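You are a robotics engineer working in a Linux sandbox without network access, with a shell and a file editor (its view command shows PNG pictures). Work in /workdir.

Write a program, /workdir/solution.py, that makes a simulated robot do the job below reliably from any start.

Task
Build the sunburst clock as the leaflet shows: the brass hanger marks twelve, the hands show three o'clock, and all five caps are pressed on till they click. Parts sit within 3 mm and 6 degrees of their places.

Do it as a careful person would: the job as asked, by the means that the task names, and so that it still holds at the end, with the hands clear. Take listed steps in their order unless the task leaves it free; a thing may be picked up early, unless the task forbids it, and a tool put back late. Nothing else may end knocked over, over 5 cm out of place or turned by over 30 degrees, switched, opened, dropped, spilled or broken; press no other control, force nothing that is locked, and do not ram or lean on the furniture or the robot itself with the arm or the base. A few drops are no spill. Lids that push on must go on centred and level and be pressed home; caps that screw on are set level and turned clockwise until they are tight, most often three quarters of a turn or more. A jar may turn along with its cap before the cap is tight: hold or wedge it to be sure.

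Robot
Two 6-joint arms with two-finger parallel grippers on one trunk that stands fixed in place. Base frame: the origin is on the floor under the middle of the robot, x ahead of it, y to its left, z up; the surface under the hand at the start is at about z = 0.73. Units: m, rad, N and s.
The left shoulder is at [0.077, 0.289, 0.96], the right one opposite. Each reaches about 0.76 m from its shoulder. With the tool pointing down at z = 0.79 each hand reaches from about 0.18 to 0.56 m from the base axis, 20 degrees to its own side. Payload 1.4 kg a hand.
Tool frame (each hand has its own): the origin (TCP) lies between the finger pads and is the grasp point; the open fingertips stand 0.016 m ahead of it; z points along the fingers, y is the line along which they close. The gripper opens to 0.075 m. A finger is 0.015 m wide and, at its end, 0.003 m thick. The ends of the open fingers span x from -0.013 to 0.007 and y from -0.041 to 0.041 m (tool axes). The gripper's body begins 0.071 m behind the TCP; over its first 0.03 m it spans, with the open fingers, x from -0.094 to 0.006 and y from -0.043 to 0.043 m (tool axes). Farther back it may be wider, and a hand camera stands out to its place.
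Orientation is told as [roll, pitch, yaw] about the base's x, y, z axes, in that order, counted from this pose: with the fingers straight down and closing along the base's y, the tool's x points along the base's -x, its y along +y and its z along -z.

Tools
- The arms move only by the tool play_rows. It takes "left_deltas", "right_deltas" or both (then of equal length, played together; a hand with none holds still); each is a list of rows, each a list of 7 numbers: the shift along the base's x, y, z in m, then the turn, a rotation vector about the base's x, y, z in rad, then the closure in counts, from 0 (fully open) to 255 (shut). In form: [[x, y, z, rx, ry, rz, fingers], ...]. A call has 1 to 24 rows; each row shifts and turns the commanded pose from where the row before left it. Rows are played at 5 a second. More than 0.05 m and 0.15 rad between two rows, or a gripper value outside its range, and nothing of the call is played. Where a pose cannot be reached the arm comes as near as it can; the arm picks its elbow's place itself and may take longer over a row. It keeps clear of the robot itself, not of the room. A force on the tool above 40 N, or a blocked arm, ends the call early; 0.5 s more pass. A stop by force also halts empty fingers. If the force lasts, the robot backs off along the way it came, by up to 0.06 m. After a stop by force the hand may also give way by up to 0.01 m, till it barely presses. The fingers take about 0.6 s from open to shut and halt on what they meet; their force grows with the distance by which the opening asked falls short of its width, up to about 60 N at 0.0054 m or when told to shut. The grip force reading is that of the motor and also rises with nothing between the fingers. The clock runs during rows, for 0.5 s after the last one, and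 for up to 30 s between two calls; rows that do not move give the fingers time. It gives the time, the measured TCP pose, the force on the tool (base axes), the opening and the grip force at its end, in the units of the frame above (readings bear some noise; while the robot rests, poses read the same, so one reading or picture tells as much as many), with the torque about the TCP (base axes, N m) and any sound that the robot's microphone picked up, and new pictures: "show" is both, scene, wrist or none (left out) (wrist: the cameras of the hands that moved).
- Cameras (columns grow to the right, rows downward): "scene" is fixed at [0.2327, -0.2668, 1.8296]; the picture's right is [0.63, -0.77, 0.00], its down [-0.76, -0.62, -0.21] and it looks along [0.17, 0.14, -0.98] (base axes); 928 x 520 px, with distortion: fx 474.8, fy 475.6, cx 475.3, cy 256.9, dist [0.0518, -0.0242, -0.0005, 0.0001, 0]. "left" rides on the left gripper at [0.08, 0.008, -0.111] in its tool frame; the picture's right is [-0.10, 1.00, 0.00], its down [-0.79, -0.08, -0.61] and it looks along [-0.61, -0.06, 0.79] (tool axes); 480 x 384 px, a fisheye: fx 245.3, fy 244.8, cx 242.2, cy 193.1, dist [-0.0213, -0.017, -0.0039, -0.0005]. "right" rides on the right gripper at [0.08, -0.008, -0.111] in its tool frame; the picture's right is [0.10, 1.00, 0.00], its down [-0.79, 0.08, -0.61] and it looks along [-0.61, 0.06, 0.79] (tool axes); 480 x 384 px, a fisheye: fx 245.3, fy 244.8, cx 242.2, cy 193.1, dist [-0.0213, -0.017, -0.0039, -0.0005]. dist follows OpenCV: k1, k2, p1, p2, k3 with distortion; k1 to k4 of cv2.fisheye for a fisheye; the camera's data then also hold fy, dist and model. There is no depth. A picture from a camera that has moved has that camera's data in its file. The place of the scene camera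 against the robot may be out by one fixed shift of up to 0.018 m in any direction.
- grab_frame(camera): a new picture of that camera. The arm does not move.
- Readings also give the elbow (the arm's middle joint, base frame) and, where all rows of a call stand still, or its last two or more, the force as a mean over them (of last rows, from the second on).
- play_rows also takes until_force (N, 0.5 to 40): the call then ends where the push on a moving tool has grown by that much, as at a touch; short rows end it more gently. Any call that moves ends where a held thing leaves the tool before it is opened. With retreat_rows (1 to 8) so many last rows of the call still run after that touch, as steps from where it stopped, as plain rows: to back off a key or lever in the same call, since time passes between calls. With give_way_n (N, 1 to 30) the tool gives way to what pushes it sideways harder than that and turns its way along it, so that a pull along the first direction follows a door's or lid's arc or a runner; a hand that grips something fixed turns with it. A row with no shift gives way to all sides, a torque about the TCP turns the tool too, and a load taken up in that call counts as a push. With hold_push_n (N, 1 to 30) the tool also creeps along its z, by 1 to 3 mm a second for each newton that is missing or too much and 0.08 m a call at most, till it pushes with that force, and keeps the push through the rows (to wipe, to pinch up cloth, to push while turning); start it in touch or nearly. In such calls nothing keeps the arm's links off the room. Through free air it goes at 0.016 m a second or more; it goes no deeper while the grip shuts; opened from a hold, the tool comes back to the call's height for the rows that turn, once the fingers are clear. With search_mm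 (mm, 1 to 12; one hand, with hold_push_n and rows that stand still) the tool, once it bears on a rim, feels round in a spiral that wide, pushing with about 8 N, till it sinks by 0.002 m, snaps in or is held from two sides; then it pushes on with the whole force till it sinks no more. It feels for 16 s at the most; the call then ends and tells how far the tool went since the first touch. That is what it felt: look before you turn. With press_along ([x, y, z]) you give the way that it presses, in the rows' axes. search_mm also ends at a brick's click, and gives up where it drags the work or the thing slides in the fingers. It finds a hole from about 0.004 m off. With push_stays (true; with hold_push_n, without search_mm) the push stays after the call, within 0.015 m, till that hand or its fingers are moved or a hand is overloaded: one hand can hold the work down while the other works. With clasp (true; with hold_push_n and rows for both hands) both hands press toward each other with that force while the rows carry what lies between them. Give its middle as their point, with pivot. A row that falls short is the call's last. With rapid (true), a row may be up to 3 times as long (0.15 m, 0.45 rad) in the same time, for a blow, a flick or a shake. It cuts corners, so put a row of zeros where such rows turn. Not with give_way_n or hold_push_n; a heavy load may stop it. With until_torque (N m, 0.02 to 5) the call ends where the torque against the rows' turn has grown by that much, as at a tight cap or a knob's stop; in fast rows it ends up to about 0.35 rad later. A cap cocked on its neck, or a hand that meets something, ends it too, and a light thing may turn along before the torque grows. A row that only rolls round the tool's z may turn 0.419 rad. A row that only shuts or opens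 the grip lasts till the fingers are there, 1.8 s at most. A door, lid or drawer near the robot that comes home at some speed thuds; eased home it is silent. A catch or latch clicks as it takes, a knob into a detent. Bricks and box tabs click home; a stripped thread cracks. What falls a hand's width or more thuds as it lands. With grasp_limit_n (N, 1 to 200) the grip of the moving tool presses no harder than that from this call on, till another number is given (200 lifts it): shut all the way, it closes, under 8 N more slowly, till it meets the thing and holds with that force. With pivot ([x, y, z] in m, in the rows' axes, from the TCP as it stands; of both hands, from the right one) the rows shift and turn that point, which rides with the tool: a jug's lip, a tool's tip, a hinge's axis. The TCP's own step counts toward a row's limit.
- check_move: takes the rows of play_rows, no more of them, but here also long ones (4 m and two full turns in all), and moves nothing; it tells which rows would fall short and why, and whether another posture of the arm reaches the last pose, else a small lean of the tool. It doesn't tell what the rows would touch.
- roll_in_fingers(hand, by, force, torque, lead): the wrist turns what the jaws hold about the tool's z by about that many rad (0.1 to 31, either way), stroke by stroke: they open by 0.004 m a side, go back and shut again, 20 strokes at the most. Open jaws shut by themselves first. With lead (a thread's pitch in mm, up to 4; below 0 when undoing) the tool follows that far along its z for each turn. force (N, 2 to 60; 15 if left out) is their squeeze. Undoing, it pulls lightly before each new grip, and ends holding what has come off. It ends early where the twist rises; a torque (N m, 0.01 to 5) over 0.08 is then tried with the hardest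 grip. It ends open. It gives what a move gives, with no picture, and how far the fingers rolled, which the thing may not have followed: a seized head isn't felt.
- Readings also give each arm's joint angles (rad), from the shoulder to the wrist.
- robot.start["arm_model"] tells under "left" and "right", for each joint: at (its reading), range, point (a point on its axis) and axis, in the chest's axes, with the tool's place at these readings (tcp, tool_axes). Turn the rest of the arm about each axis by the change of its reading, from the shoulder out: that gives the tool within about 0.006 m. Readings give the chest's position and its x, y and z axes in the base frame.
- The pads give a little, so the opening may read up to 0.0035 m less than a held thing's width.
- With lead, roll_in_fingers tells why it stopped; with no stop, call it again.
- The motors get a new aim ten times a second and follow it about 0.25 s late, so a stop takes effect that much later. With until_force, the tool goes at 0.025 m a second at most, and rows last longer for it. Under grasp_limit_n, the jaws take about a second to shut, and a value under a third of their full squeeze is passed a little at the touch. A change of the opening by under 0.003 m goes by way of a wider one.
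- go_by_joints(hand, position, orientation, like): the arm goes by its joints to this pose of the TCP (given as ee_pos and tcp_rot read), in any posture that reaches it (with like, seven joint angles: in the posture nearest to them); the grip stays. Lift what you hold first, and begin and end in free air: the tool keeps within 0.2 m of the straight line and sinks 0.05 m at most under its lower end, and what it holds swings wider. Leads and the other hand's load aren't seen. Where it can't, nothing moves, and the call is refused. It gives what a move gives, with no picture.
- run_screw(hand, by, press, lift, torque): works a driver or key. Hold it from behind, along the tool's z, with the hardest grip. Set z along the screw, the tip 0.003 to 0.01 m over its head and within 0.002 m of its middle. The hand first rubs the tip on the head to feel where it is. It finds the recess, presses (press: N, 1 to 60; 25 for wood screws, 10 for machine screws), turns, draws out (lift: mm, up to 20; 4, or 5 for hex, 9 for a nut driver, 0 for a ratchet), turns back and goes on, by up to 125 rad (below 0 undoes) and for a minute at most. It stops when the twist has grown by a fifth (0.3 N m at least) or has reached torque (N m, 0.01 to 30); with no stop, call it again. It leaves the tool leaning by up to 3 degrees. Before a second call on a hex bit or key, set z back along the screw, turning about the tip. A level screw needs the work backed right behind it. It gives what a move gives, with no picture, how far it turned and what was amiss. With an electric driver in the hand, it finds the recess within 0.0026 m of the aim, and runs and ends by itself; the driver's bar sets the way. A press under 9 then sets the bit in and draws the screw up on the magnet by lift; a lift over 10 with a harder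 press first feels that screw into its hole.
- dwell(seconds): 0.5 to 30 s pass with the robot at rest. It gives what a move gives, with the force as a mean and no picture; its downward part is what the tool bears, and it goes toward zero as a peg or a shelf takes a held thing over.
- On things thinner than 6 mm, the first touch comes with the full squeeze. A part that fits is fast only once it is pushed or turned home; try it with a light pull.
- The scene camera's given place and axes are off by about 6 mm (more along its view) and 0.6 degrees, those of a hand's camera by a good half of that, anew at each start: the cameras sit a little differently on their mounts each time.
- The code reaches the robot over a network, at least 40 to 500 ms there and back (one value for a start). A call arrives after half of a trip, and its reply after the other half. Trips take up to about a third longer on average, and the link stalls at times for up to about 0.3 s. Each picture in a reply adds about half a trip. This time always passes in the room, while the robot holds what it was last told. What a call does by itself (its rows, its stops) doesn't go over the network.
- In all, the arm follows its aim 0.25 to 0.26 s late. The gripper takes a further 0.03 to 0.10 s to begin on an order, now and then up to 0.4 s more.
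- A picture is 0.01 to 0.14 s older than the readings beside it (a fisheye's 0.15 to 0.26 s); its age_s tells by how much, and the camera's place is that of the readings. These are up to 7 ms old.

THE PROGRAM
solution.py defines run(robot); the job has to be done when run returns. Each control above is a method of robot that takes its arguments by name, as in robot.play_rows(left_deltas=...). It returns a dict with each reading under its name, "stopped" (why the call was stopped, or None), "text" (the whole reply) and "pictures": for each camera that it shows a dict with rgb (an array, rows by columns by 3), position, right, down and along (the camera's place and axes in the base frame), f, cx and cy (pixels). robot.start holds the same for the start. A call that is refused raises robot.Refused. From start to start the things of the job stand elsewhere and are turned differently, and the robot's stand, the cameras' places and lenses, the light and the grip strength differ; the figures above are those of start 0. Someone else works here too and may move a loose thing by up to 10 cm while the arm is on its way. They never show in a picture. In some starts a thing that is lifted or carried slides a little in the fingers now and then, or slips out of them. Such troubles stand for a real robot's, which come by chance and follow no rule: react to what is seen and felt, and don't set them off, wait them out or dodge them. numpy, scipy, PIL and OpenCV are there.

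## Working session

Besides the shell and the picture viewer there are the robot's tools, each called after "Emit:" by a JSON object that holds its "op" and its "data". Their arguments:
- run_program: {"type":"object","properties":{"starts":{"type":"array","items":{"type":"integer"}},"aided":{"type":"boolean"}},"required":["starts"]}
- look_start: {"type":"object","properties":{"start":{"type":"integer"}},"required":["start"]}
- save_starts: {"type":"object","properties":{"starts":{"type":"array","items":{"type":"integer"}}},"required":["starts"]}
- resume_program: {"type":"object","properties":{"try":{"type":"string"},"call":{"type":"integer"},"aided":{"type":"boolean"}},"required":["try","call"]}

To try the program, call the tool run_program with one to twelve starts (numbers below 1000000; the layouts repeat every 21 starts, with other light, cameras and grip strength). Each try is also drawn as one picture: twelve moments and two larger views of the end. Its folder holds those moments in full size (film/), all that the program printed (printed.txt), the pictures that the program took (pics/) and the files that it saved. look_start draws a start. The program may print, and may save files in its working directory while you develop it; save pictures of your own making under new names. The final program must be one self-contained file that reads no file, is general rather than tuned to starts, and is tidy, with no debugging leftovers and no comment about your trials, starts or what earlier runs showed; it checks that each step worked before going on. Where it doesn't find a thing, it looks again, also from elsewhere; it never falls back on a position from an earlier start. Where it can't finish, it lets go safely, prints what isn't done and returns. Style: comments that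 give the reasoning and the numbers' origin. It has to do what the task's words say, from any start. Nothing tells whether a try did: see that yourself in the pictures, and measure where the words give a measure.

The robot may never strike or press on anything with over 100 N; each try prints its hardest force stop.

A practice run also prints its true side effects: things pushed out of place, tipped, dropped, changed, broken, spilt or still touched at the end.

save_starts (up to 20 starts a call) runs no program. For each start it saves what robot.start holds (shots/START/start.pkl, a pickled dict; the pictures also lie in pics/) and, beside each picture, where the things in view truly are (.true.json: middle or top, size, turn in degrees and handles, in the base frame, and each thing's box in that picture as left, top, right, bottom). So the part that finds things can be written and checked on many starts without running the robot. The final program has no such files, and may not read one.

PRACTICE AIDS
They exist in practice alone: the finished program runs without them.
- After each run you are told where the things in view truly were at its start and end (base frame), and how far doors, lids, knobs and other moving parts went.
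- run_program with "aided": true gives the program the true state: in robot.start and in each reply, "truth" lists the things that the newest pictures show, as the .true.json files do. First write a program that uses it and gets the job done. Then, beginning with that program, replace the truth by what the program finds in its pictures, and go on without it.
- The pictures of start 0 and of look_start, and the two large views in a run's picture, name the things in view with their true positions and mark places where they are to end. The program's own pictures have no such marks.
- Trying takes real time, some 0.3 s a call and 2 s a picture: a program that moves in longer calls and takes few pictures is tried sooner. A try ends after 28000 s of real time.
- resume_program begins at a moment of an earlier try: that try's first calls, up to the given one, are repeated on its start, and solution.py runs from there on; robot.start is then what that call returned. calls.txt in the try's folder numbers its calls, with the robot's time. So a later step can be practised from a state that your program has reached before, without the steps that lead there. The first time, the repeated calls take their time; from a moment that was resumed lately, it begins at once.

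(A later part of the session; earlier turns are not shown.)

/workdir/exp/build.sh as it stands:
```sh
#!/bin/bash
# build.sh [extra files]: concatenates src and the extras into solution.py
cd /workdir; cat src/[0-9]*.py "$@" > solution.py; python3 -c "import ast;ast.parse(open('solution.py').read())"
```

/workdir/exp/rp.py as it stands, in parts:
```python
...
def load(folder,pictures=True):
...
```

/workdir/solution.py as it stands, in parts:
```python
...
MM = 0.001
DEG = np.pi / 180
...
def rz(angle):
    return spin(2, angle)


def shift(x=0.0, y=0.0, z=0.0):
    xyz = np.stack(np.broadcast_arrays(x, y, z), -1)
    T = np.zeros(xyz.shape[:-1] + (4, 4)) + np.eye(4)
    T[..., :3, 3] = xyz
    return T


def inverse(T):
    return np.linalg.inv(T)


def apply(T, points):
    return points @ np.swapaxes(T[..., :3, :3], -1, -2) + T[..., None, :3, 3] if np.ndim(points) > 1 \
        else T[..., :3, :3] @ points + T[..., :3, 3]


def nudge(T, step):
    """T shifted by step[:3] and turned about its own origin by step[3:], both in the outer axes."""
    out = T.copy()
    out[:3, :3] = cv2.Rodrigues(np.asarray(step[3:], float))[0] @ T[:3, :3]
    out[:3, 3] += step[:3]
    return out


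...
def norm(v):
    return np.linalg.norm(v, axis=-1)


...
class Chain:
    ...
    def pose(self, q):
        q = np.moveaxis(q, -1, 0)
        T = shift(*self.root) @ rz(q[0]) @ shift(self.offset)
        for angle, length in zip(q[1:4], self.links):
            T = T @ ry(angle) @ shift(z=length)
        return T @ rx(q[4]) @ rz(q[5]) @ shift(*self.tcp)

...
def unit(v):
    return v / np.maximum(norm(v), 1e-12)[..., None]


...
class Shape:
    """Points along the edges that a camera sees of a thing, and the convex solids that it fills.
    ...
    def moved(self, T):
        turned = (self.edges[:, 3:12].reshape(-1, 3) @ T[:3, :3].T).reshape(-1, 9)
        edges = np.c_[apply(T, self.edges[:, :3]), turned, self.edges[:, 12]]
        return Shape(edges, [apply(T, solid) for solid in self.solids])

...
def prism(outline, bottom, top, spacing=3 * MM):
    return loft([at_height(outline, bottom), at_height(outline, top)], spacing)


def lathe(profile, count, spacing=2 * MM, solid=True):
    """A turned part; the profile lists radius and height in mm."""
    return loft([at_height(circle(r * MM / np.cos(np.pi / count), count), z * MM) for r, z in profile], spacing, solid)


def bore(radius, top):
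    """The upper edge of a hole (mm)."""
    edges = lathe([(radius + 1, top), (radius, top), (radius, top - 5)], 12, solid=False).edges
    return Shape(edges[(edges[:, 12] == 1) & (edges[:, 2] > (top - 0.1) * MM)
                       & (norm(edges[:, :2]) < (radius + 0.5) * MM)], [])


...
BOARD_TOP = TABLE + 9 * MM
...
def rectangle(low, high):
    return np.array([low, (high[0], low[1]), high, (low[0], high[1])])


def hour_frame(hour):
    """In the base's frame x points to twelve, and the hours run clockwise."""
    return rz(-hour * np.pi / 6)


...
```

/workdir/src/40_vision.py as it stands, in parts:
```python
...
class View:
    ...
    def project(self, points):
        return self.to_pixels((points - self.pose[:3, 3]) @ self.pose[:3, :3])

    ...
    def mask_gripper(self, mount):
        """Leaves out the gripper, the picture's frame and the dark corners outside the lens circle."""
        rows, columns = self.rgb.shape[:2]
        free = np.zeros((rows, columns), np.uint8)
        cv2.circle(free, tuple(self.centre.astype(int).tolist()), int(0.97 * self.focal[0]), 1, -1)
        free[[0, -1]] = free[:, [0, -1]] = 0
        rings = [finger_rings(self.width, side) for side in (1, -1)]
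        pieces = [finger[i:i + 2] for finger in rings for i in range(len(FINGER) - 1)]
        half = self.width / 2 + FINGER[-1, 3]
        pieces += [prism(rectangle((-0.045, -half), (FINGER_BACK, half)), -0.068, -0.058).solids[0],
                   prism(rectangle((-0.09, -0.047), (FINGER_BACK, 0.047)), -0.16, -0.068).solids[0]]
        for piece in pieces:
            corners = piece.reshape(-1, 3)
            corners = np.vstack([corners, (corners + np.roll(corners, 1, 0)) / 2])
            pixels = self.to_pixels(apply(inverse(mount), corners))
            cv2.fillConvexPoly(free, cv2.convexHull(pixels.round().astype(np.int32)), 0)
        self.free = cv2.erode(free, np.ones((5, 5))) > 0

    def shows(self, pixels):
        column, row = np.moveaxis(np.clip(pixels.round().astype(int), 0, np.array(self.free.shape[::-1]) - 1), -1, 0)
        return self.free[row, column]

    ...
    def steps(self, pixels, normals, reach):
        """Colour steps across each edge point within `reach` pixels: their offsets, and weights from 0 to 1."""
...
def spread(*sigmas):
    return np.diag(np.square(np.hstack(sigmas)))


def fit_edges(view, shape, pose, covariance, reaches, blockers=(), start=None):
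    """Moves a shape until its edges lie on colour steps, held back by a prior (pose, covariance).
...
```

View /workdir/view/m.png

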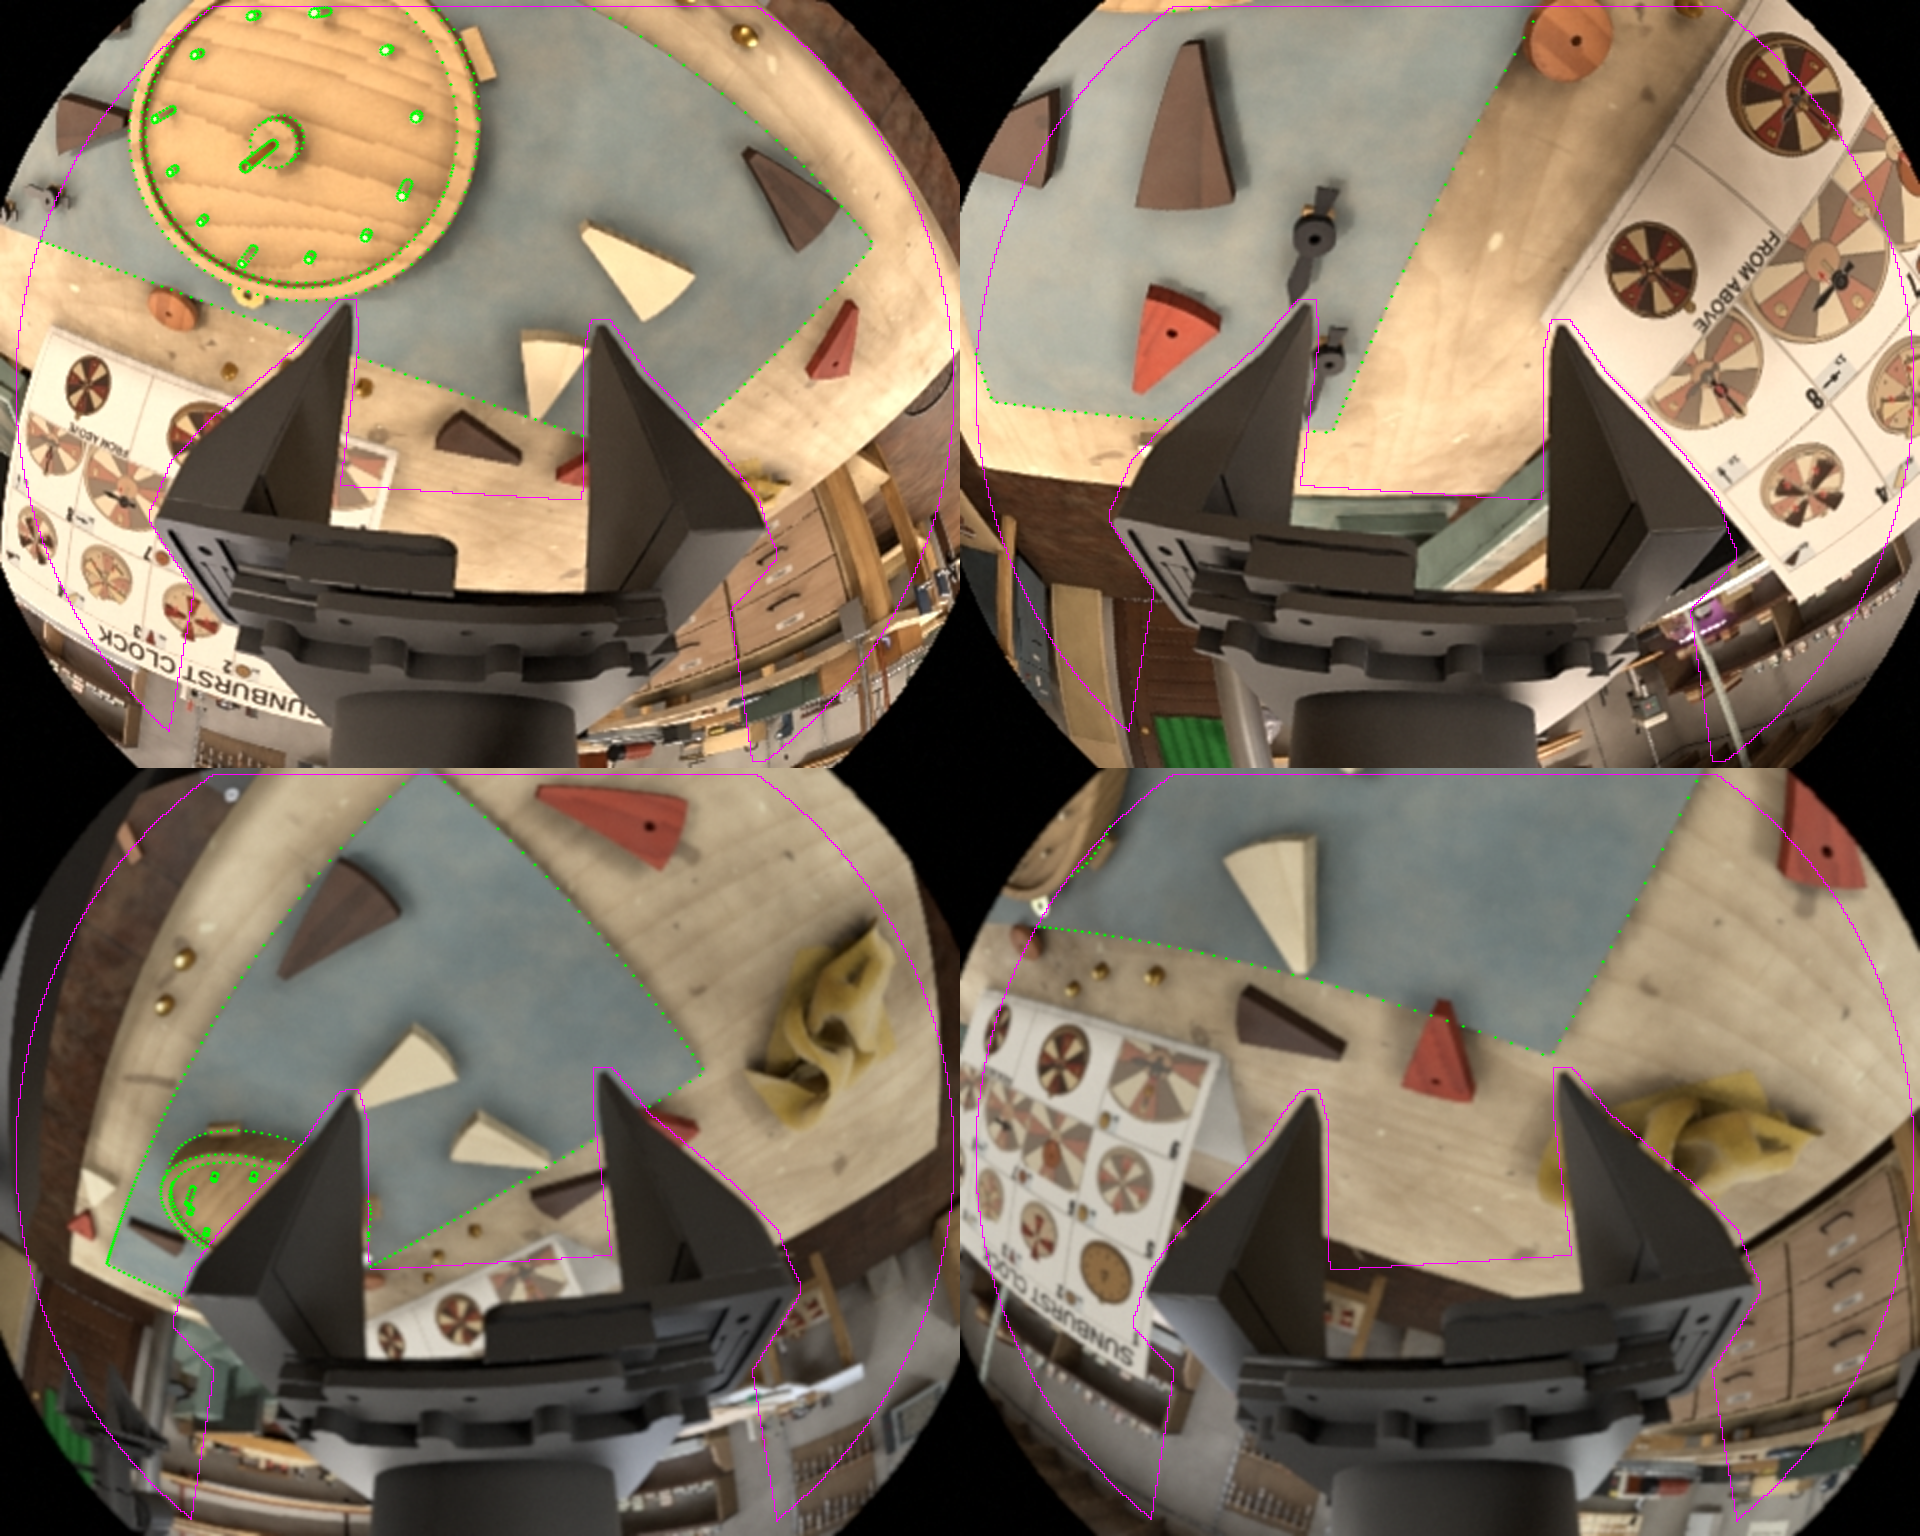

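```bash
cd /workdir; sed -i 's/int(0.97 \* self.focal\[0\])/int(1.03 * self.focal[0])/' src/40_vision.py; exp/build.sh; cd exp; cat > ba.py <<'E'
from dv import *
import solution as S
OUT=pickle.load(open('c1.pkl','rb'))
SH={10:(0,-.1),12:(0,-.05),18:(-.05,-.1)}
P=dict(x0=-138,x1=161,y0=-400,y1=400,bx=463,by=-190,Ro=111.6,Ri=101.1,zr=27.2,zf=21.2,rp=80,zt=40.7,zs=27.7,pr=2.5,hr=14.6,zh=32.2,ar=2.8,za=68.5,wt=17,we=99.5,gap=.33,th=13.5,wc=57.9,hole=3.05,hx=80)
def models(p):
    b=prism(rectangle((p['x0']*MM,p['y0']*MM),(p['x1']*MM,p['y1']*MM)),-9*MM,0,9.87*MM); e=b.edges[b.edges[:,2]>-MM]
    parts=[e,lathe([(p['Ro'],0),(p['Ro'],p['zr']),(p['Ri'],p['zr']),(p['Ri'],p['zf'])],96,8*MM,False).edges,lathe([(p['hr'],p['zf']),(p['hr'],p['zh'])],24,4*MM,False).edges,lathe([(p['ar'],p['zh']),(p['ar'],p['za'])],12,3*MM,False).edges]
    for h in range(12): parts.append(lathe([(p['pr'],p['zf']),(p['pr'],p['zs'] if h%3 else p['zt'])],10,4*MM,False).moved(hour_frame(h)@shift(p['rp']*MM)).edges)
    B=np.vstack(parts); B[:,:3]+=(p['bx']*MM,p['by']*MM,BOARD_TOP)
    arc=np.linspace(-1,1,9)*(np.pi/12-p['gap']/p['we']); tip=p['wt']*np.tan(np.pi/12)-p['gap']
    o=np.vstack([(p['wt'],-tip),p['we']*np.c_[np.cos(arc),np.sin(arc)],(p['wt'],tip)])*MM-(p['wc']*MM,0)
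    W=prism(o,0,p['th']*MM,3.07*MM).edges; H=bore(p['hole'],p['th']).edges.copy(); H[:,0]+=(p['hx']-p['wc'])*MM
    return B,W,np.vstack([W,H])
def scene(p,s,M=None):
    B,W,H=M or models(p); B=B.copy(); B[:,:2]+=SH.get(s,(0,0)); E=[B]
    for t in OUT[s]['truth']:
        if 'wedge' in t['name'] and t['tilt']==0:
            c=t['centre']; E.append(Shape(H if 'pad' in t['name'] else W,[]).moved(shift(c[0],c[1],.739 if c[2]>.742 else .73)@rz(t['yaw']*DEG)).edges)
    return np.vstack(E)
def vis(v,E):
    sight=v.pose[:3,3]-E[:,:3]; one,two=(sight*E[:,6:9]).sum(1)>0,(sight*E[:,9:12]).sum(1)>0
    k=np.choose(E[:,12].astype(int)+1,[one&two,one!=two,one|two])&(norm(sight)<.45); uv=v.project(E[:,:3]); al=v.project(E[:,:3]+1e-4*E[:,3:6])-uv
    k&=v.shows(uv)&(norm(al)*norm(sight)>.25e-4*245); i=np.nonzero(k)[0]
    return i,uv[i],unit(al[i])[:,::-1]*(1,-1)
VS=[]
for s,o in OUT.items():
    Tb=shift(P['bx']*MM,P['by']*MM,BOARD_TOP)@shift(*SH.get(s,(0,0))); E=scene(P,s)
    for side in('right','left'):
        for v in o[side][1]:
            v.mask_gripper(o[side][0].mount); v.pose=Tb@inverse(o['board'])@v.pose; v.s=s; v.side=side; c=shift(*apply(v.pose,np.array([0,0,.25])))
            f=fit_edges(v,Shape(E,[]).moved(inverse(c)),c,spread([4*MM]*3,[1*DEG]*3),(10,7,4,2.5))
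            v.pose=c@inverse(f.pose)@v.pose
            if f.support>.45 and f.count>120: VS.append(v)
print(len(VS))
keys=list(P)
for it in range(4):
    M=models(P); Ms=[models({**P,k:P[k]+1e-3}) for k in keys]; A=np.eye(len(keys))*.1; b=np.zeros(len(keys)); sto=[]; SC={}
    for v in VS:
        if v.s not in SC: SC={v.s:(scene(P,v.s,M),[scene(P,v.s,m) for m in Ms])}
        E,Es=SC[v.s]; i,uv,n=vis(v,E); off,w=v.steps(uv,n,3); p=w*np.exp(-.5*(off/1.2)**2); k=p.argmax(1); y=off[np.arange(len(k)),k]; wt=p.max(1)/(1+(y/.6)**2)
        G=((v.project(E[i,:3]+1e-5*np.eye(3)[:,None])-uv)*n).sum(2).T*1e5
        Jp=np.stack([((e[i,:3]-E[i,:3])*G).sum(1)*1e3 for e in Es],1); Jc=-np.c_[G,np.cross(E[i,:3]-v.pose[:3,3],G)]
        Hi=np.linalg.inv(Jc.T*wt@Jc+np.linalg.inv(spread([5*MM]*3,[DEG]*3))); C=Jp.T*wt@Jc; g=Jc.T@(wt*y)
        A+=Jp.T*wt@Jp-C@Hi@C.T; b+=Jp.T@(wt*y)-C@Hi@g; sto.append((Hi,C,g)); v.cov=Hi
    x=np.linalg.solve(A,b)
    for k,d in zip(keys,x): P[k]+=d
    for v,(Hi,C,g) in zip(VS,sto): v.pose=nudge(v.pose,Hi@(g-C.T@x))
    print({k:round(float(P[k]),2) for k in keys})
pickle.dump((VS,P,{s:o['truth'] for s,o in OUT.items()},{(s,side):o[side][0] for s,o in OUT.items() for side in('left','right')}),open('ba.pkl','wb'))
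E
OMP_NUM_THREADS=1 python3 ba.py
```

```text
180
{'x0': -137.84, 'x1': 160.82, 'y0': -399.33, 'y1': 399.91, 'bx': 463.02, 'by': -190.11, 'Ro': 111.64, 'Ri': 101.08, 'zr': 26.92, 'zf': 21.03, 'rp': 80.01, 'zt': 40.37, 'zs': 27.4, 'pr': 2.55, 'hr': 14.68, 'zh': 32.11, 'ar': 2.74, 'za': 68.39, 'wt': 14.76, 'we': 97.62, 'gap': -0.19, 'th': 13.14, 'wc': 56.02, 'hole': 2.99, 'hx': 78.05}
{'x0': -137.77, 'x1': 160.77, 'y0': -399.09, 'y1': 399.86, 'bx': 463.03, 'by': -190.15, 'Ro': 111.65, 'Ri': 101.08, 'zr': 26.83, 'zf': 20.99, 'rp': 80.01, 'zt': 40.28, 'zs': 27.32, 'pr': 2.58, 'hr': 14.72, 'zh': 32.16, 'ar': 2.71, 'za': 68.4, 'wt': 13.43, 'we': 96.44, 'gap': -0.5, 'th': 13.06, 'wc': 54.83, 'hole': 2.98, 'hx': 76.84}
{'x0': -137.74, 'x1': 160.76, 'y0': -398.99, 'y1': 399.82, 'bx': 463.03, 'by': -190.17, 'Ro': 111.66, 'Ri': 101.08, 'zr': 26.81, 'zf': 20.98, 'rp': 80.01, 'zt': 40.25, 'zs': 27.29, 'pr': 2.59, 'hr': 14.74, 'zh': 32.22, 'ar': 2.7, 'za': 68.43, 'wt': 12.64, 'we': 95.7, 'gap': -0.7, 'th': 13.04, 'wc': 54.09, 'hole': 2.97, 'hx': 76.09}
{'x0': -137.72, 'x1': 160.75, 'y0': -398.94, 'y1': 399.79, 'bx': 463.03, 'by': -190.17, 'Ro': 111.67, 'Ri': 101.08, 'zr': 26.79, 'zf': 20.98, 'rp': 80.01, 'zt': 40.24, 'zs': 27.29, 'pr': 2.59, 'hr': 14.75, 'zh': 32.26, 'ar': 2.7, 'za': 68.45, 'wt': 12.2, 'we': 95.29, 'gap': -0.81, 'th': 13.03, 'wc': 53.67, 'hole': 2.97, 'hx': 75.67}
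```

```bash
cd /workdir && ls -la . src exp runs | head -120 && wc -l src/*.py
```

```text
.:
total 68
drwxr-xr-x  9 agent agent  4096 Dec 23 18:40 .
drwxr-xr-x 22 root  root   4096 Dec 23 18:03 ..
drwxr-xr-x  2 agent agent  4096 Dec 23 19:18 exp
drwxr-xr-x  2 agent agent  4096 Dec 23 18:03 pics
drwxr-xr-x 18 agent agent  4096 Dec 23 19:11 runs
drwxr-xr-x 42 agent agent  4096 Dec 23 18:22 shots
-rw-r--r--  1 agent agent 24880 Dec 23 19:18 solution.py
drwxr-xr-x  2 agent agent  4096 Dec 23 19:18 src
drwxr-xr-x  3 agent agent  4096 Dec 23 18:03 start0
drwxr-xr-x  2 agent agent  4096 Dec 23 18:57 view

exp:
total 419652
drwxr-xr-x 2 agent agent      4096 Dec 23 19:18 .
drwxr-xr-x 9 agent agent      4096 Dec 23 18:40 ..
-rw-r--r-- 1 agent agent 132999620 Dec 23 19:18 ba.pkl
-rw-r--r-- 1 agent agent      3657 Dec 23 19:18 ba.py
-rw-r--r-- 1 agent agent      2229 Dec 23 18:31 ba1.py
-rwxr-xr-x 1 agent agent       200 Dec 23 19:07 build.sh
-rw-r--r-- 1 agent agent 139583986 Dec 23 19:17 c1.pkl
-rw-r--r-- 1 agent agent      1786 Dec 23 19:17 c1.py
-rw-r--r-- 1 agent agent      2581 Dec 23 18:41 cal1.py
-rw-r--r-- 1 agent agent      4059 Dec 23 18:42 cal2.py
-rw-r--r-- 1 agent agent  85406827 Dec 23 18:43 cal3.pkl
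-rw-r--r-- 1 agent agent      4050 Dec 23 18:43 cal3.py
-rw-r--r-- 1 agent agent      1573 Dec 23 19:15 dv.py
-rw-r--r-- 1 agent agent      1829 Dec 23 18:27 e1.py
-rw-r--r-- 1 agent agent      1376 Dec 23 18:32 e2.py
-rw-r--r-- 1 agent agent      3295 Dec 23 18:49 e3.py
-rw-r--r-- 1 agent agent      1800 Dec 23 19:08 e4.py
-rw-r--r-- 1 agent agent  71605722 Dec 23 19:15 f1.pkl
-rw-r--r-- 1 agent agent      1260 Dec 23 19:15 f1.py
-rw-r--r-- 1 agent agent      2863 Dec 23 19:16 f2.py
-rw-r--r-- 1 agent agent      1351 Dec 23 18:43 kin1.py
-rw-r--r-- 1 agent agent       810 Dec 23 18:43 kin2.py
-rw-r--r-- 1 agent agent      2057 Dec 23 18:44 kin3.py
-rw-r--r-- 1 agent agent      4771 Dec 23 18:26 lib0.py
-rw-r--r-- 1 agent agent       691 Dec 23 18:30 mont.py
-rw-r--r-- 1 agent agent      1343 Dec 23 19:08 rec.py
-rw-r--r-- 1 agent agent      1209 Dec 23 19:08 rp.py
-rw-r--r-- 1 agent agent       867 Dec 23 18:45 st1.py
-rw-r--r-- 1 agent agent       317 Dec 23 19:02 tr.py
-rw-r--r-- 1 agent agent      5403 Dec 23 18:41 vis0.py

runs:
total 72
drwxr-xr-x 18 agent agent 4096 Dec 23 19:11 .
drwxr-xr-x  9 agent agent 4096 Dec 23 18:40 ..
drwxr-xr-x  3 agent agent 4096 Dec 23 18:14 002_start1
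drwxr-xr-x  4 agent agent 4096 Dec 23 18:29 004_start7
drwxr-xr-x  4 agent agent 4096 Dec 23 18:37 005_start1
drwxr-xr-x  4 agent agent 4096 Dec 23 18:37 005_start2
drwxr-xr-x  4 agent agent 4096 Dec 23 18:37 005_start3
drwxr-xr-x  4 agent agent 4096 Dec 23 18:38 005_start4
drwxr-xr-x  4 agent agent 4096 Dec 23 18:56 006_start4
drwxr-xr-x  4 agent agent 4096 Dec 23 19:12 007_start10
drwxr-xr-x  4 agent agent 4096 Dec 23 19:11 007_start12
drwxr-xr-x  4 agent agent 4096 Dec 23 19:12 007_start16
drwxr-xr-x  4 agent agent 4096 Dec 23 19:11 007_start18
drwxr-xr-x  4 agent agent 4096 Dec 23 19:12 007_start19
drwxr-xr-x  4 agent agent 4096 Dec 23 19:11 007_start2
drwxr-xr-x  4 agent agent 4096 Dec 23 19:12 007_start4
drwxr-xr-x  4 agent agent 4096 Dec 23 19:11 007_start5
drwxr-xr-x  4 agent agent 4096 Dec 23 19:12 007_start7

src:
total 40
drwxr-xr-x 2 agent agent 4096 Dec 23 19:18 .
drwxr-xr-x 9 agent agent 4096 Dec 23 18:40 ..
-rw-r--r-- 1 agent agent 2061 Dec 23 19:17 10_geometry.py
-rw-r--r-- 1 agent agent 2730 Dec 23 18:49 20_kinematics.py
-rw-r--r-- 1 agent agent 3710 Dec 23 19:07 30_shapes.py
-rw-r--r-- 1 agent agent 2829 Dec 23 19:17 35_models.py
-rw-r--r-- 1 agent agent 6788 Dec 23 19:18 40_vision.py
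-rw-r--r-- 1 agent agent 6762 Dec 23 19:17 45_calibration.py
   84 src/10_geometry.py
   54 src/20_kinematics.py
   83 src/30_shapes.py
   66 src/35_models.py
  124 src/40_vision.py
  134 src/45_calibration.py
  545 total
```

```bash
cd /workdir && cat src/10_geometry.py src/20_kinematics.py src/30_shapes.py src/35_models.py
```

```text
from collections import namedtuple

import cv2
import numpy as np
from scipy.optimize import least_squares
from scipy.spatial import ConvexHull
from scipy.spatial.transform import Rotation

MM = 0.001
DEG = np.pi / 180


# ---------------------------------------------------------------- rigid motions (4 x 4, or stacks of them)

def spin(axis, angle):
    angle = np.asarray(angle, float)
    T = np.zeros(angle.shape + (4, 4)) + np.eye(4)
    i, j = (axis + 1) % 3, (axis + 2) % 3
    T[..., i, i] = T[..., j, j] = np.cos(angle)
    T[..., j, i] = np.sin(angle)
    T[..., i, j] = -np.sin(angle)
    return T


def rx(angle):
    return spin(0, angle)


def ry(angle):
    return spin(1, angle)


def rz(angle):
    return spin(2, angle)


def shift(x=0.0, y=0.0, z=0.0):
    xyz = np.stack(np.broadcast_arrays(x, y, z), -1)
    T = np.zeros(xyz.shape[:-1] + (4, 4)) + np.eye(4)
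    T[..., :3, 3] = xyz
    return T


def inverse(T):
    return np.linalg.inv(T)


def apply(T, points):
    return points @ np.swapaxes(T[..., :3, :3], -1, -2) + T[..., None, :3, 3] if np.ndim(points) > 1 \
        else T[..., :3, :3] @ points + T[..., :3, 3]


def nudge(T, step):
    """T shifted by step[:3] and turned about its own origin by step[3:], both in the outer axes."""
    out = T.copy()
    out[:3, :3] = cv2.Rodrigues(np.asarray(step[3:], float))[0] @ T[:3, :3]
    out[:3, 3] += step[:3]
    return out


def difference(A, B):
    """The step for which nudge(B, step) is A."""
    turn = Rotation.from_matrix(A[..., :3, :3] @ np.swapaxes(B[..., :3, :3], -1, -2)).as_rotvec()
    return np.concatenate([A[..., :3, 3] - B[..., :3, 3], turn], -1)


def wrap(angle, period=2 * np.pi):
    return (angle + period / 2) % period - period / 2


def heading(T):
    return np.arctan2(T[..., 1, 0], T[..., 0, 0])


def slope(T):
    """Angle between the z axis of T and the vertical."""
    return np.arccos(np.clip(T[..., 2, 2], -1, 1))


def norm(v):
    return np.linalg.norm(v, axis=-1)


DOWN = ry(np.pi)  # the tool with its fingers straight down, closing along y


# ---------------------------------------------------------------- kinematics

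class Chain:
    """Closed-form kinematics of one arm, with its sizes taken from robot.start["arm_model"].

    Joints: azimuth, shoulder, elbow (0 when stretched), wrist pitch, wrist side, roll.
    """

    def __init__(self, start, side):
        model = start["arm_model"][side]
        real = [0, 1, 3, 4, 5, 6]
        point = np.array(model["point"])[real] + start["chest position"]
        axis = np.array(model["axis"])[real]
        tool = shift(*(np.array(model["tcp"]) + start["chest position"]))
        tool[:3, :3] = np.array(model["tool_axes"]).T
        # The side and roll axes cross in the wrist's middle.
        wrist = point[5] + axis[5] * ((point[4] - point[5]) @ axis[5])
        self.root = np.r_[point[0, :2], point[1, 2]]
        self.offset = norm(point[1] - self.root)
        self.links = norm(np.diff([point[1], point[2], point[3], wrist], axis=0))
        self.tcp = -apply(inverse(tool), wrist)
        at = self.joints(tool)
        spare = np.array(model["range"])[real] - np.array(model["at"])[real, None]
        half = np.diff(spare)[:, 0] / 2
        self.low = np.r_[-2.0, at[1], 0.0, at[3], -half[4:]] + spare[:, 0] * [0, 1, 0, 1, 0, 0]
        self.high = np.r_[2.0, at[1:4] + spare[1:4, 1], half[4:]]

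    def pose(self, q):
        q = np.moveaxis(q, -1, 0)
        T = shift(*self.root) @ rz(q[0]) @ shift(self.offset)
        for angle, length in zip(q[1:4], self.links):
            T = T @ ry(angle) @ shift(z=length)
        return T @ rx(q[4]) @ rz(q[5]) @ shift(*self.tcp)

    def joints(self, T):
        """Elbow-up joint angles; out of reach the elbow comes out below 0."""
        wrist = apply(T, -self.tcp) - self.root
        azimuth = np.arctan2(wrist[..., 1], wrist[..., 0])
        R = rz(-azimuth) @ T
        pitch = np.arctan2(R[..., 0, 2], R[..., 2, 2]) % (2 * np.pi)
        a, b, c = self.links
        r = np.hypot(wrist[..., 0], wrist[..., 1]) - self.offset - c * np.sin(pitch)
        z = wrist[..., 2] - c * np.cos(pitch)
        cosine = (r * r + z * z - a * a - b * b) / (2 * a * b)
        elbow = np.where(cosine > 1, 1 - cosine, np.arccos(np.clip(cosine, -1, 1)))
        shoulder = np.arctan2(r, z) - np.arctan2(b * np.sin(elbow), a + b * np.cos(elbow))
        return np.stack([azimuth, shoulder, elbow, pitch - shoulder - elbow,
                         -np.arcsin(np.clip(R[..., 1, 2], -1, 1)), np.arctan2(R[..., 1, 0], R[..., 1, 1])], -1)

    def margin(self, q):
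        """Least distance of a joint from its limits; the elbow is kept a further 0.2 rad off the stretched arm."""
        return np.minimum(q - self.low - [0, 0, 0.2, 0, 0, 0], self.high - q).min(-1)


# ---------------------------------------------------------------- shapes

def unit(v):
    return v / np.maximum(norm(v), 1e-12)[..., None]


def circle(radius, count):
    angle = np.arange(count) * 2 * np.pi / count
    return radius * np.stack([np.cos(angle), np.sin(angle)], -1)


def at_height(outline, z):
    return np.c_[outline, np.full(len(outline), z)]


class Shape:
    """Points along the edges that a camera sees of a thing, and the convex solids that it fills.

    An edge row holds the point, the edge's direction, the normals of its two faces, and its kind:
    1 for a ridge, -1 for a groove, 0 where the surface is smooth and only shows as an outline.
    """

    def __init__(self, edges, solids):
        self.edges, self.solids = edges, solids
        self.planes = [np.unique(ConvexHull(solid).equations.round(7), axis=0) for solid in solids]

    def __add__(self, other):
        return Shape(np.vstack([self.edges, other.edges]), self.solids + other.solids)

    def moved(self, T):
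        turned = (self.edges[:, 3:12].reshape(-1, 3) @ T[:3, :3].T).reshape(-1, 9)
        edges = np.c_[apply(T, self.edges[:, :3]), turned, self.edges[:, 12]]
        return Shape(edges, [apply(T, solid) for solid in self.solids])

    def hides(self, eye, points):
        """Which points lie behind a solid as seen from the eye; the last 1 mm of each ray is left out."""
        hidden = np.zeros(len(points), bool)
        rays = points - eye
        end = 1 - MM / norm(rays)
        for planes in self.planes:
            rate = rays @ planes[:, :3].T + 1e-12
            crossing = -(planes[:, :3] @ eye + planes[:, 3]) / rate
            enter = np.where(rate < 0, crossing, 0).max(1)
            hidden |= enter < np.minimum(np.where(rate > 0, crossing, 1).min(1), end)
        return hidden


def loft(rings, spacing, solid=True):
    """The surface through rings of points (each anticlockwise, the lowest first), closed at both ends."""
    rings = np.array(rings, float)
    middles = np.broadcast_to(rings.mean(1, keepdims=True), rings.shape)
    grid = np.concatenate([middles[:1], rings, middles[-1:]])
    after = np.roll(grid, -1, 1)
    normal = unit(np.cross(after[1:] - grid[:-1], grid[1:] - after[:-1]))
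    start = np.concatenate([rings, rings[:-1]]).reshape(-1, 3)
    end = np.concatenate([after[1:-1], rings[1:]]).reshape(-1, 3)
    right = np.concatenate([normal[:-1], normal[1:-1]]).reshape(-1, 3)
    left = np.concatenate([normal[1:], np.roll(normal[1:-1], 1, 1)]).reshape(-1, 3)
    along = unit(end - start)
    kind = np.sign((np.cross(left, right) * along).sum(1)) * ((left * right).sum(1) < 0.6)
    count = np.maximum(1, np.round(norm(end - start) / spacing)).astype(int)
    edge = np.repeat(np.arange(len(count)), count)
    part = np.concatenate([(np.arange(n) + 0.5) / n for n in count])[:, None]
    points = start[edge] + part * (end - start)[edge]
    return Shape(np.c_[points, along[edge], left[edge], right[edge], kind[edge]], [rings.reshape(-1, 3)] * solid)


def prism(outline, bottom, top, spacing=3 * MM):
    return loft([at_height(outline, bottom), at_height(outline, top)], spacing)


def lathe(profile, count, spacing=2 * MM, solid=True):
    """A turned part; the profile lists radius and height in mm."""
    return loft([at_height(circle(r * MM / np.cos(np.pi / count), count), z * MM) for r, z in profile], spacing, solid)


def bore(radius, top):
    """The upper edge of a hole (mm)."""
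    edges = lathe([(radius + 1, top), (radius, top), (radius, top - 5)], 12, solid=False).edges
    return Shape(edges[(edges[:, 12] == 1) & (edges[:, 2] > (top - 0.1) * MM)
                       & (norm(edges[:, :2]) < (radius + 0.5) * MM)], [])


# ---------------------------------------------------------------- the kit and the gripper
# Sizes were measured from pictures. Heights on the base count from the top of the board that it stands on;
# the frame of a part has its origin at the part's underside.

TABLE = 0.730
BOARD_TOP = TABLE + 9 * MM
BOARD_LOW, BOARD_HIGH = np.array([-138, -400]) * MM, np.array([161, 400]) * MM  # corners, from the base's middle
BASE_RADIUS = 111.6 * MM
FLOOR, RIM_TOP, SHORT_PIN, TALL_PIN, ARBOR_TOP = np.array([21.2, 27.2, 27.7, 40.7, 68.5]) * MM
PIN_CIRCLE = 80 * MM
WEDGE_TIP, WEDGE_END, WEDGE_GAP, WEDGE_THICK = np.array([17, 99.5, 0.33, 13.5]) * MM


def rectangle(low, high):
    return np.array([low, (high[0], low[1]), high, (low[0], high[1])])


def hour_frame(hour):
    """In the base's frame x points to twelve, and the hours run clockwise."""
    return rz(-hour * np.pi / 6)


def wedge_half_width(radius):
    return radius * np.tan(np.pi / 12) - WEDGE_GAP


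def wedge_shape():
    """A twelfth of the dial along x, with its origin at the pin hole."""
    arc = np.linspace(-1, 1, 9) * (np.pi / 12 - WEDGE_GAP / WEDGE_END)
    tip = wedge_half_width(WEDGE_TIP)
    outline = np.vstack([(WEDGE_TIP, -tip), WEDGE_END * np.c_[np.cos(arc), np.sin(arc)], (WEDGE_TIP, tip)])
    return prism(outline - (PIN_CIRCLE, 0), 0, WEDGE_THICK)


def base_shape():
    rings = lathe([(111.6, 0), (111.6, 27.2), (101.1, 27.2), (101.1, 21.2)], 96, 8 * MM, solid=False)
    rings = Shape(rings.edges, [np.vstack([at_height(circle(BASE_RADIUS, 24), z) for z in (0, FLOOR - MM)])])
    return rings + lathe([(14.6, 21.2), (14.6, 32.2)], 24, 4 * MM) + lathe([(2.8, 32.2), (2.8, 68.5)], 12, 3 * MM)


def pins_shape():
    pins = [lathe([(2.5, FLOOR / MM), (2.5, (SHORT_PIN if hour % 3 else TALL_PIN) / MM)], 10, 4 * MM, solid=False)
            .moved(hour_frame(hour) @ shift(PIN_CIRCLE)) for hour in range(12)]
    return sum(pins[1:], pins[0])


# A finger in the tool's frame, in mm: z, front edge x, inner face and outer face y (from the opening's edge).
FINGER = np.array([(16, -5.2, 0.15, 2.5), (4.4, -15.8, 0.15, 4.7), (-10, -28.7, 0.9, 7.2), (-22.6, -42, 2.2, 12.2),
                   (-40, -70, 2.6, 19.6), (-54, -96, 2.4, 24), (-63, -96, 2.4, 23)]) * MM
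FINGER_BACK = 7 * MM
FINGER_TIP = FINGER[0, 0]


def finger_rings(width, side):
    rings = [at_height(rectangle((front, width / 2 + inner), (FINGER_BACK, width / 2 + outer)), z)
             for z, front, inner, outer in FINGER[::-1]]
    return np.array(rings)[:, ::side] * (1, side, 1)


def fingertips_shape(width):
    """Only the outline of the fingers' ends: against the table it is sharp in any light."""
    edges = np.vstack([loft(finger_rings(width, side), 1.5 * MM).edges for side in (1, -1)])
    edges[:, 12] = 0
    return Shape(edges[edges[:, 2] > -30 * MM], [])
```

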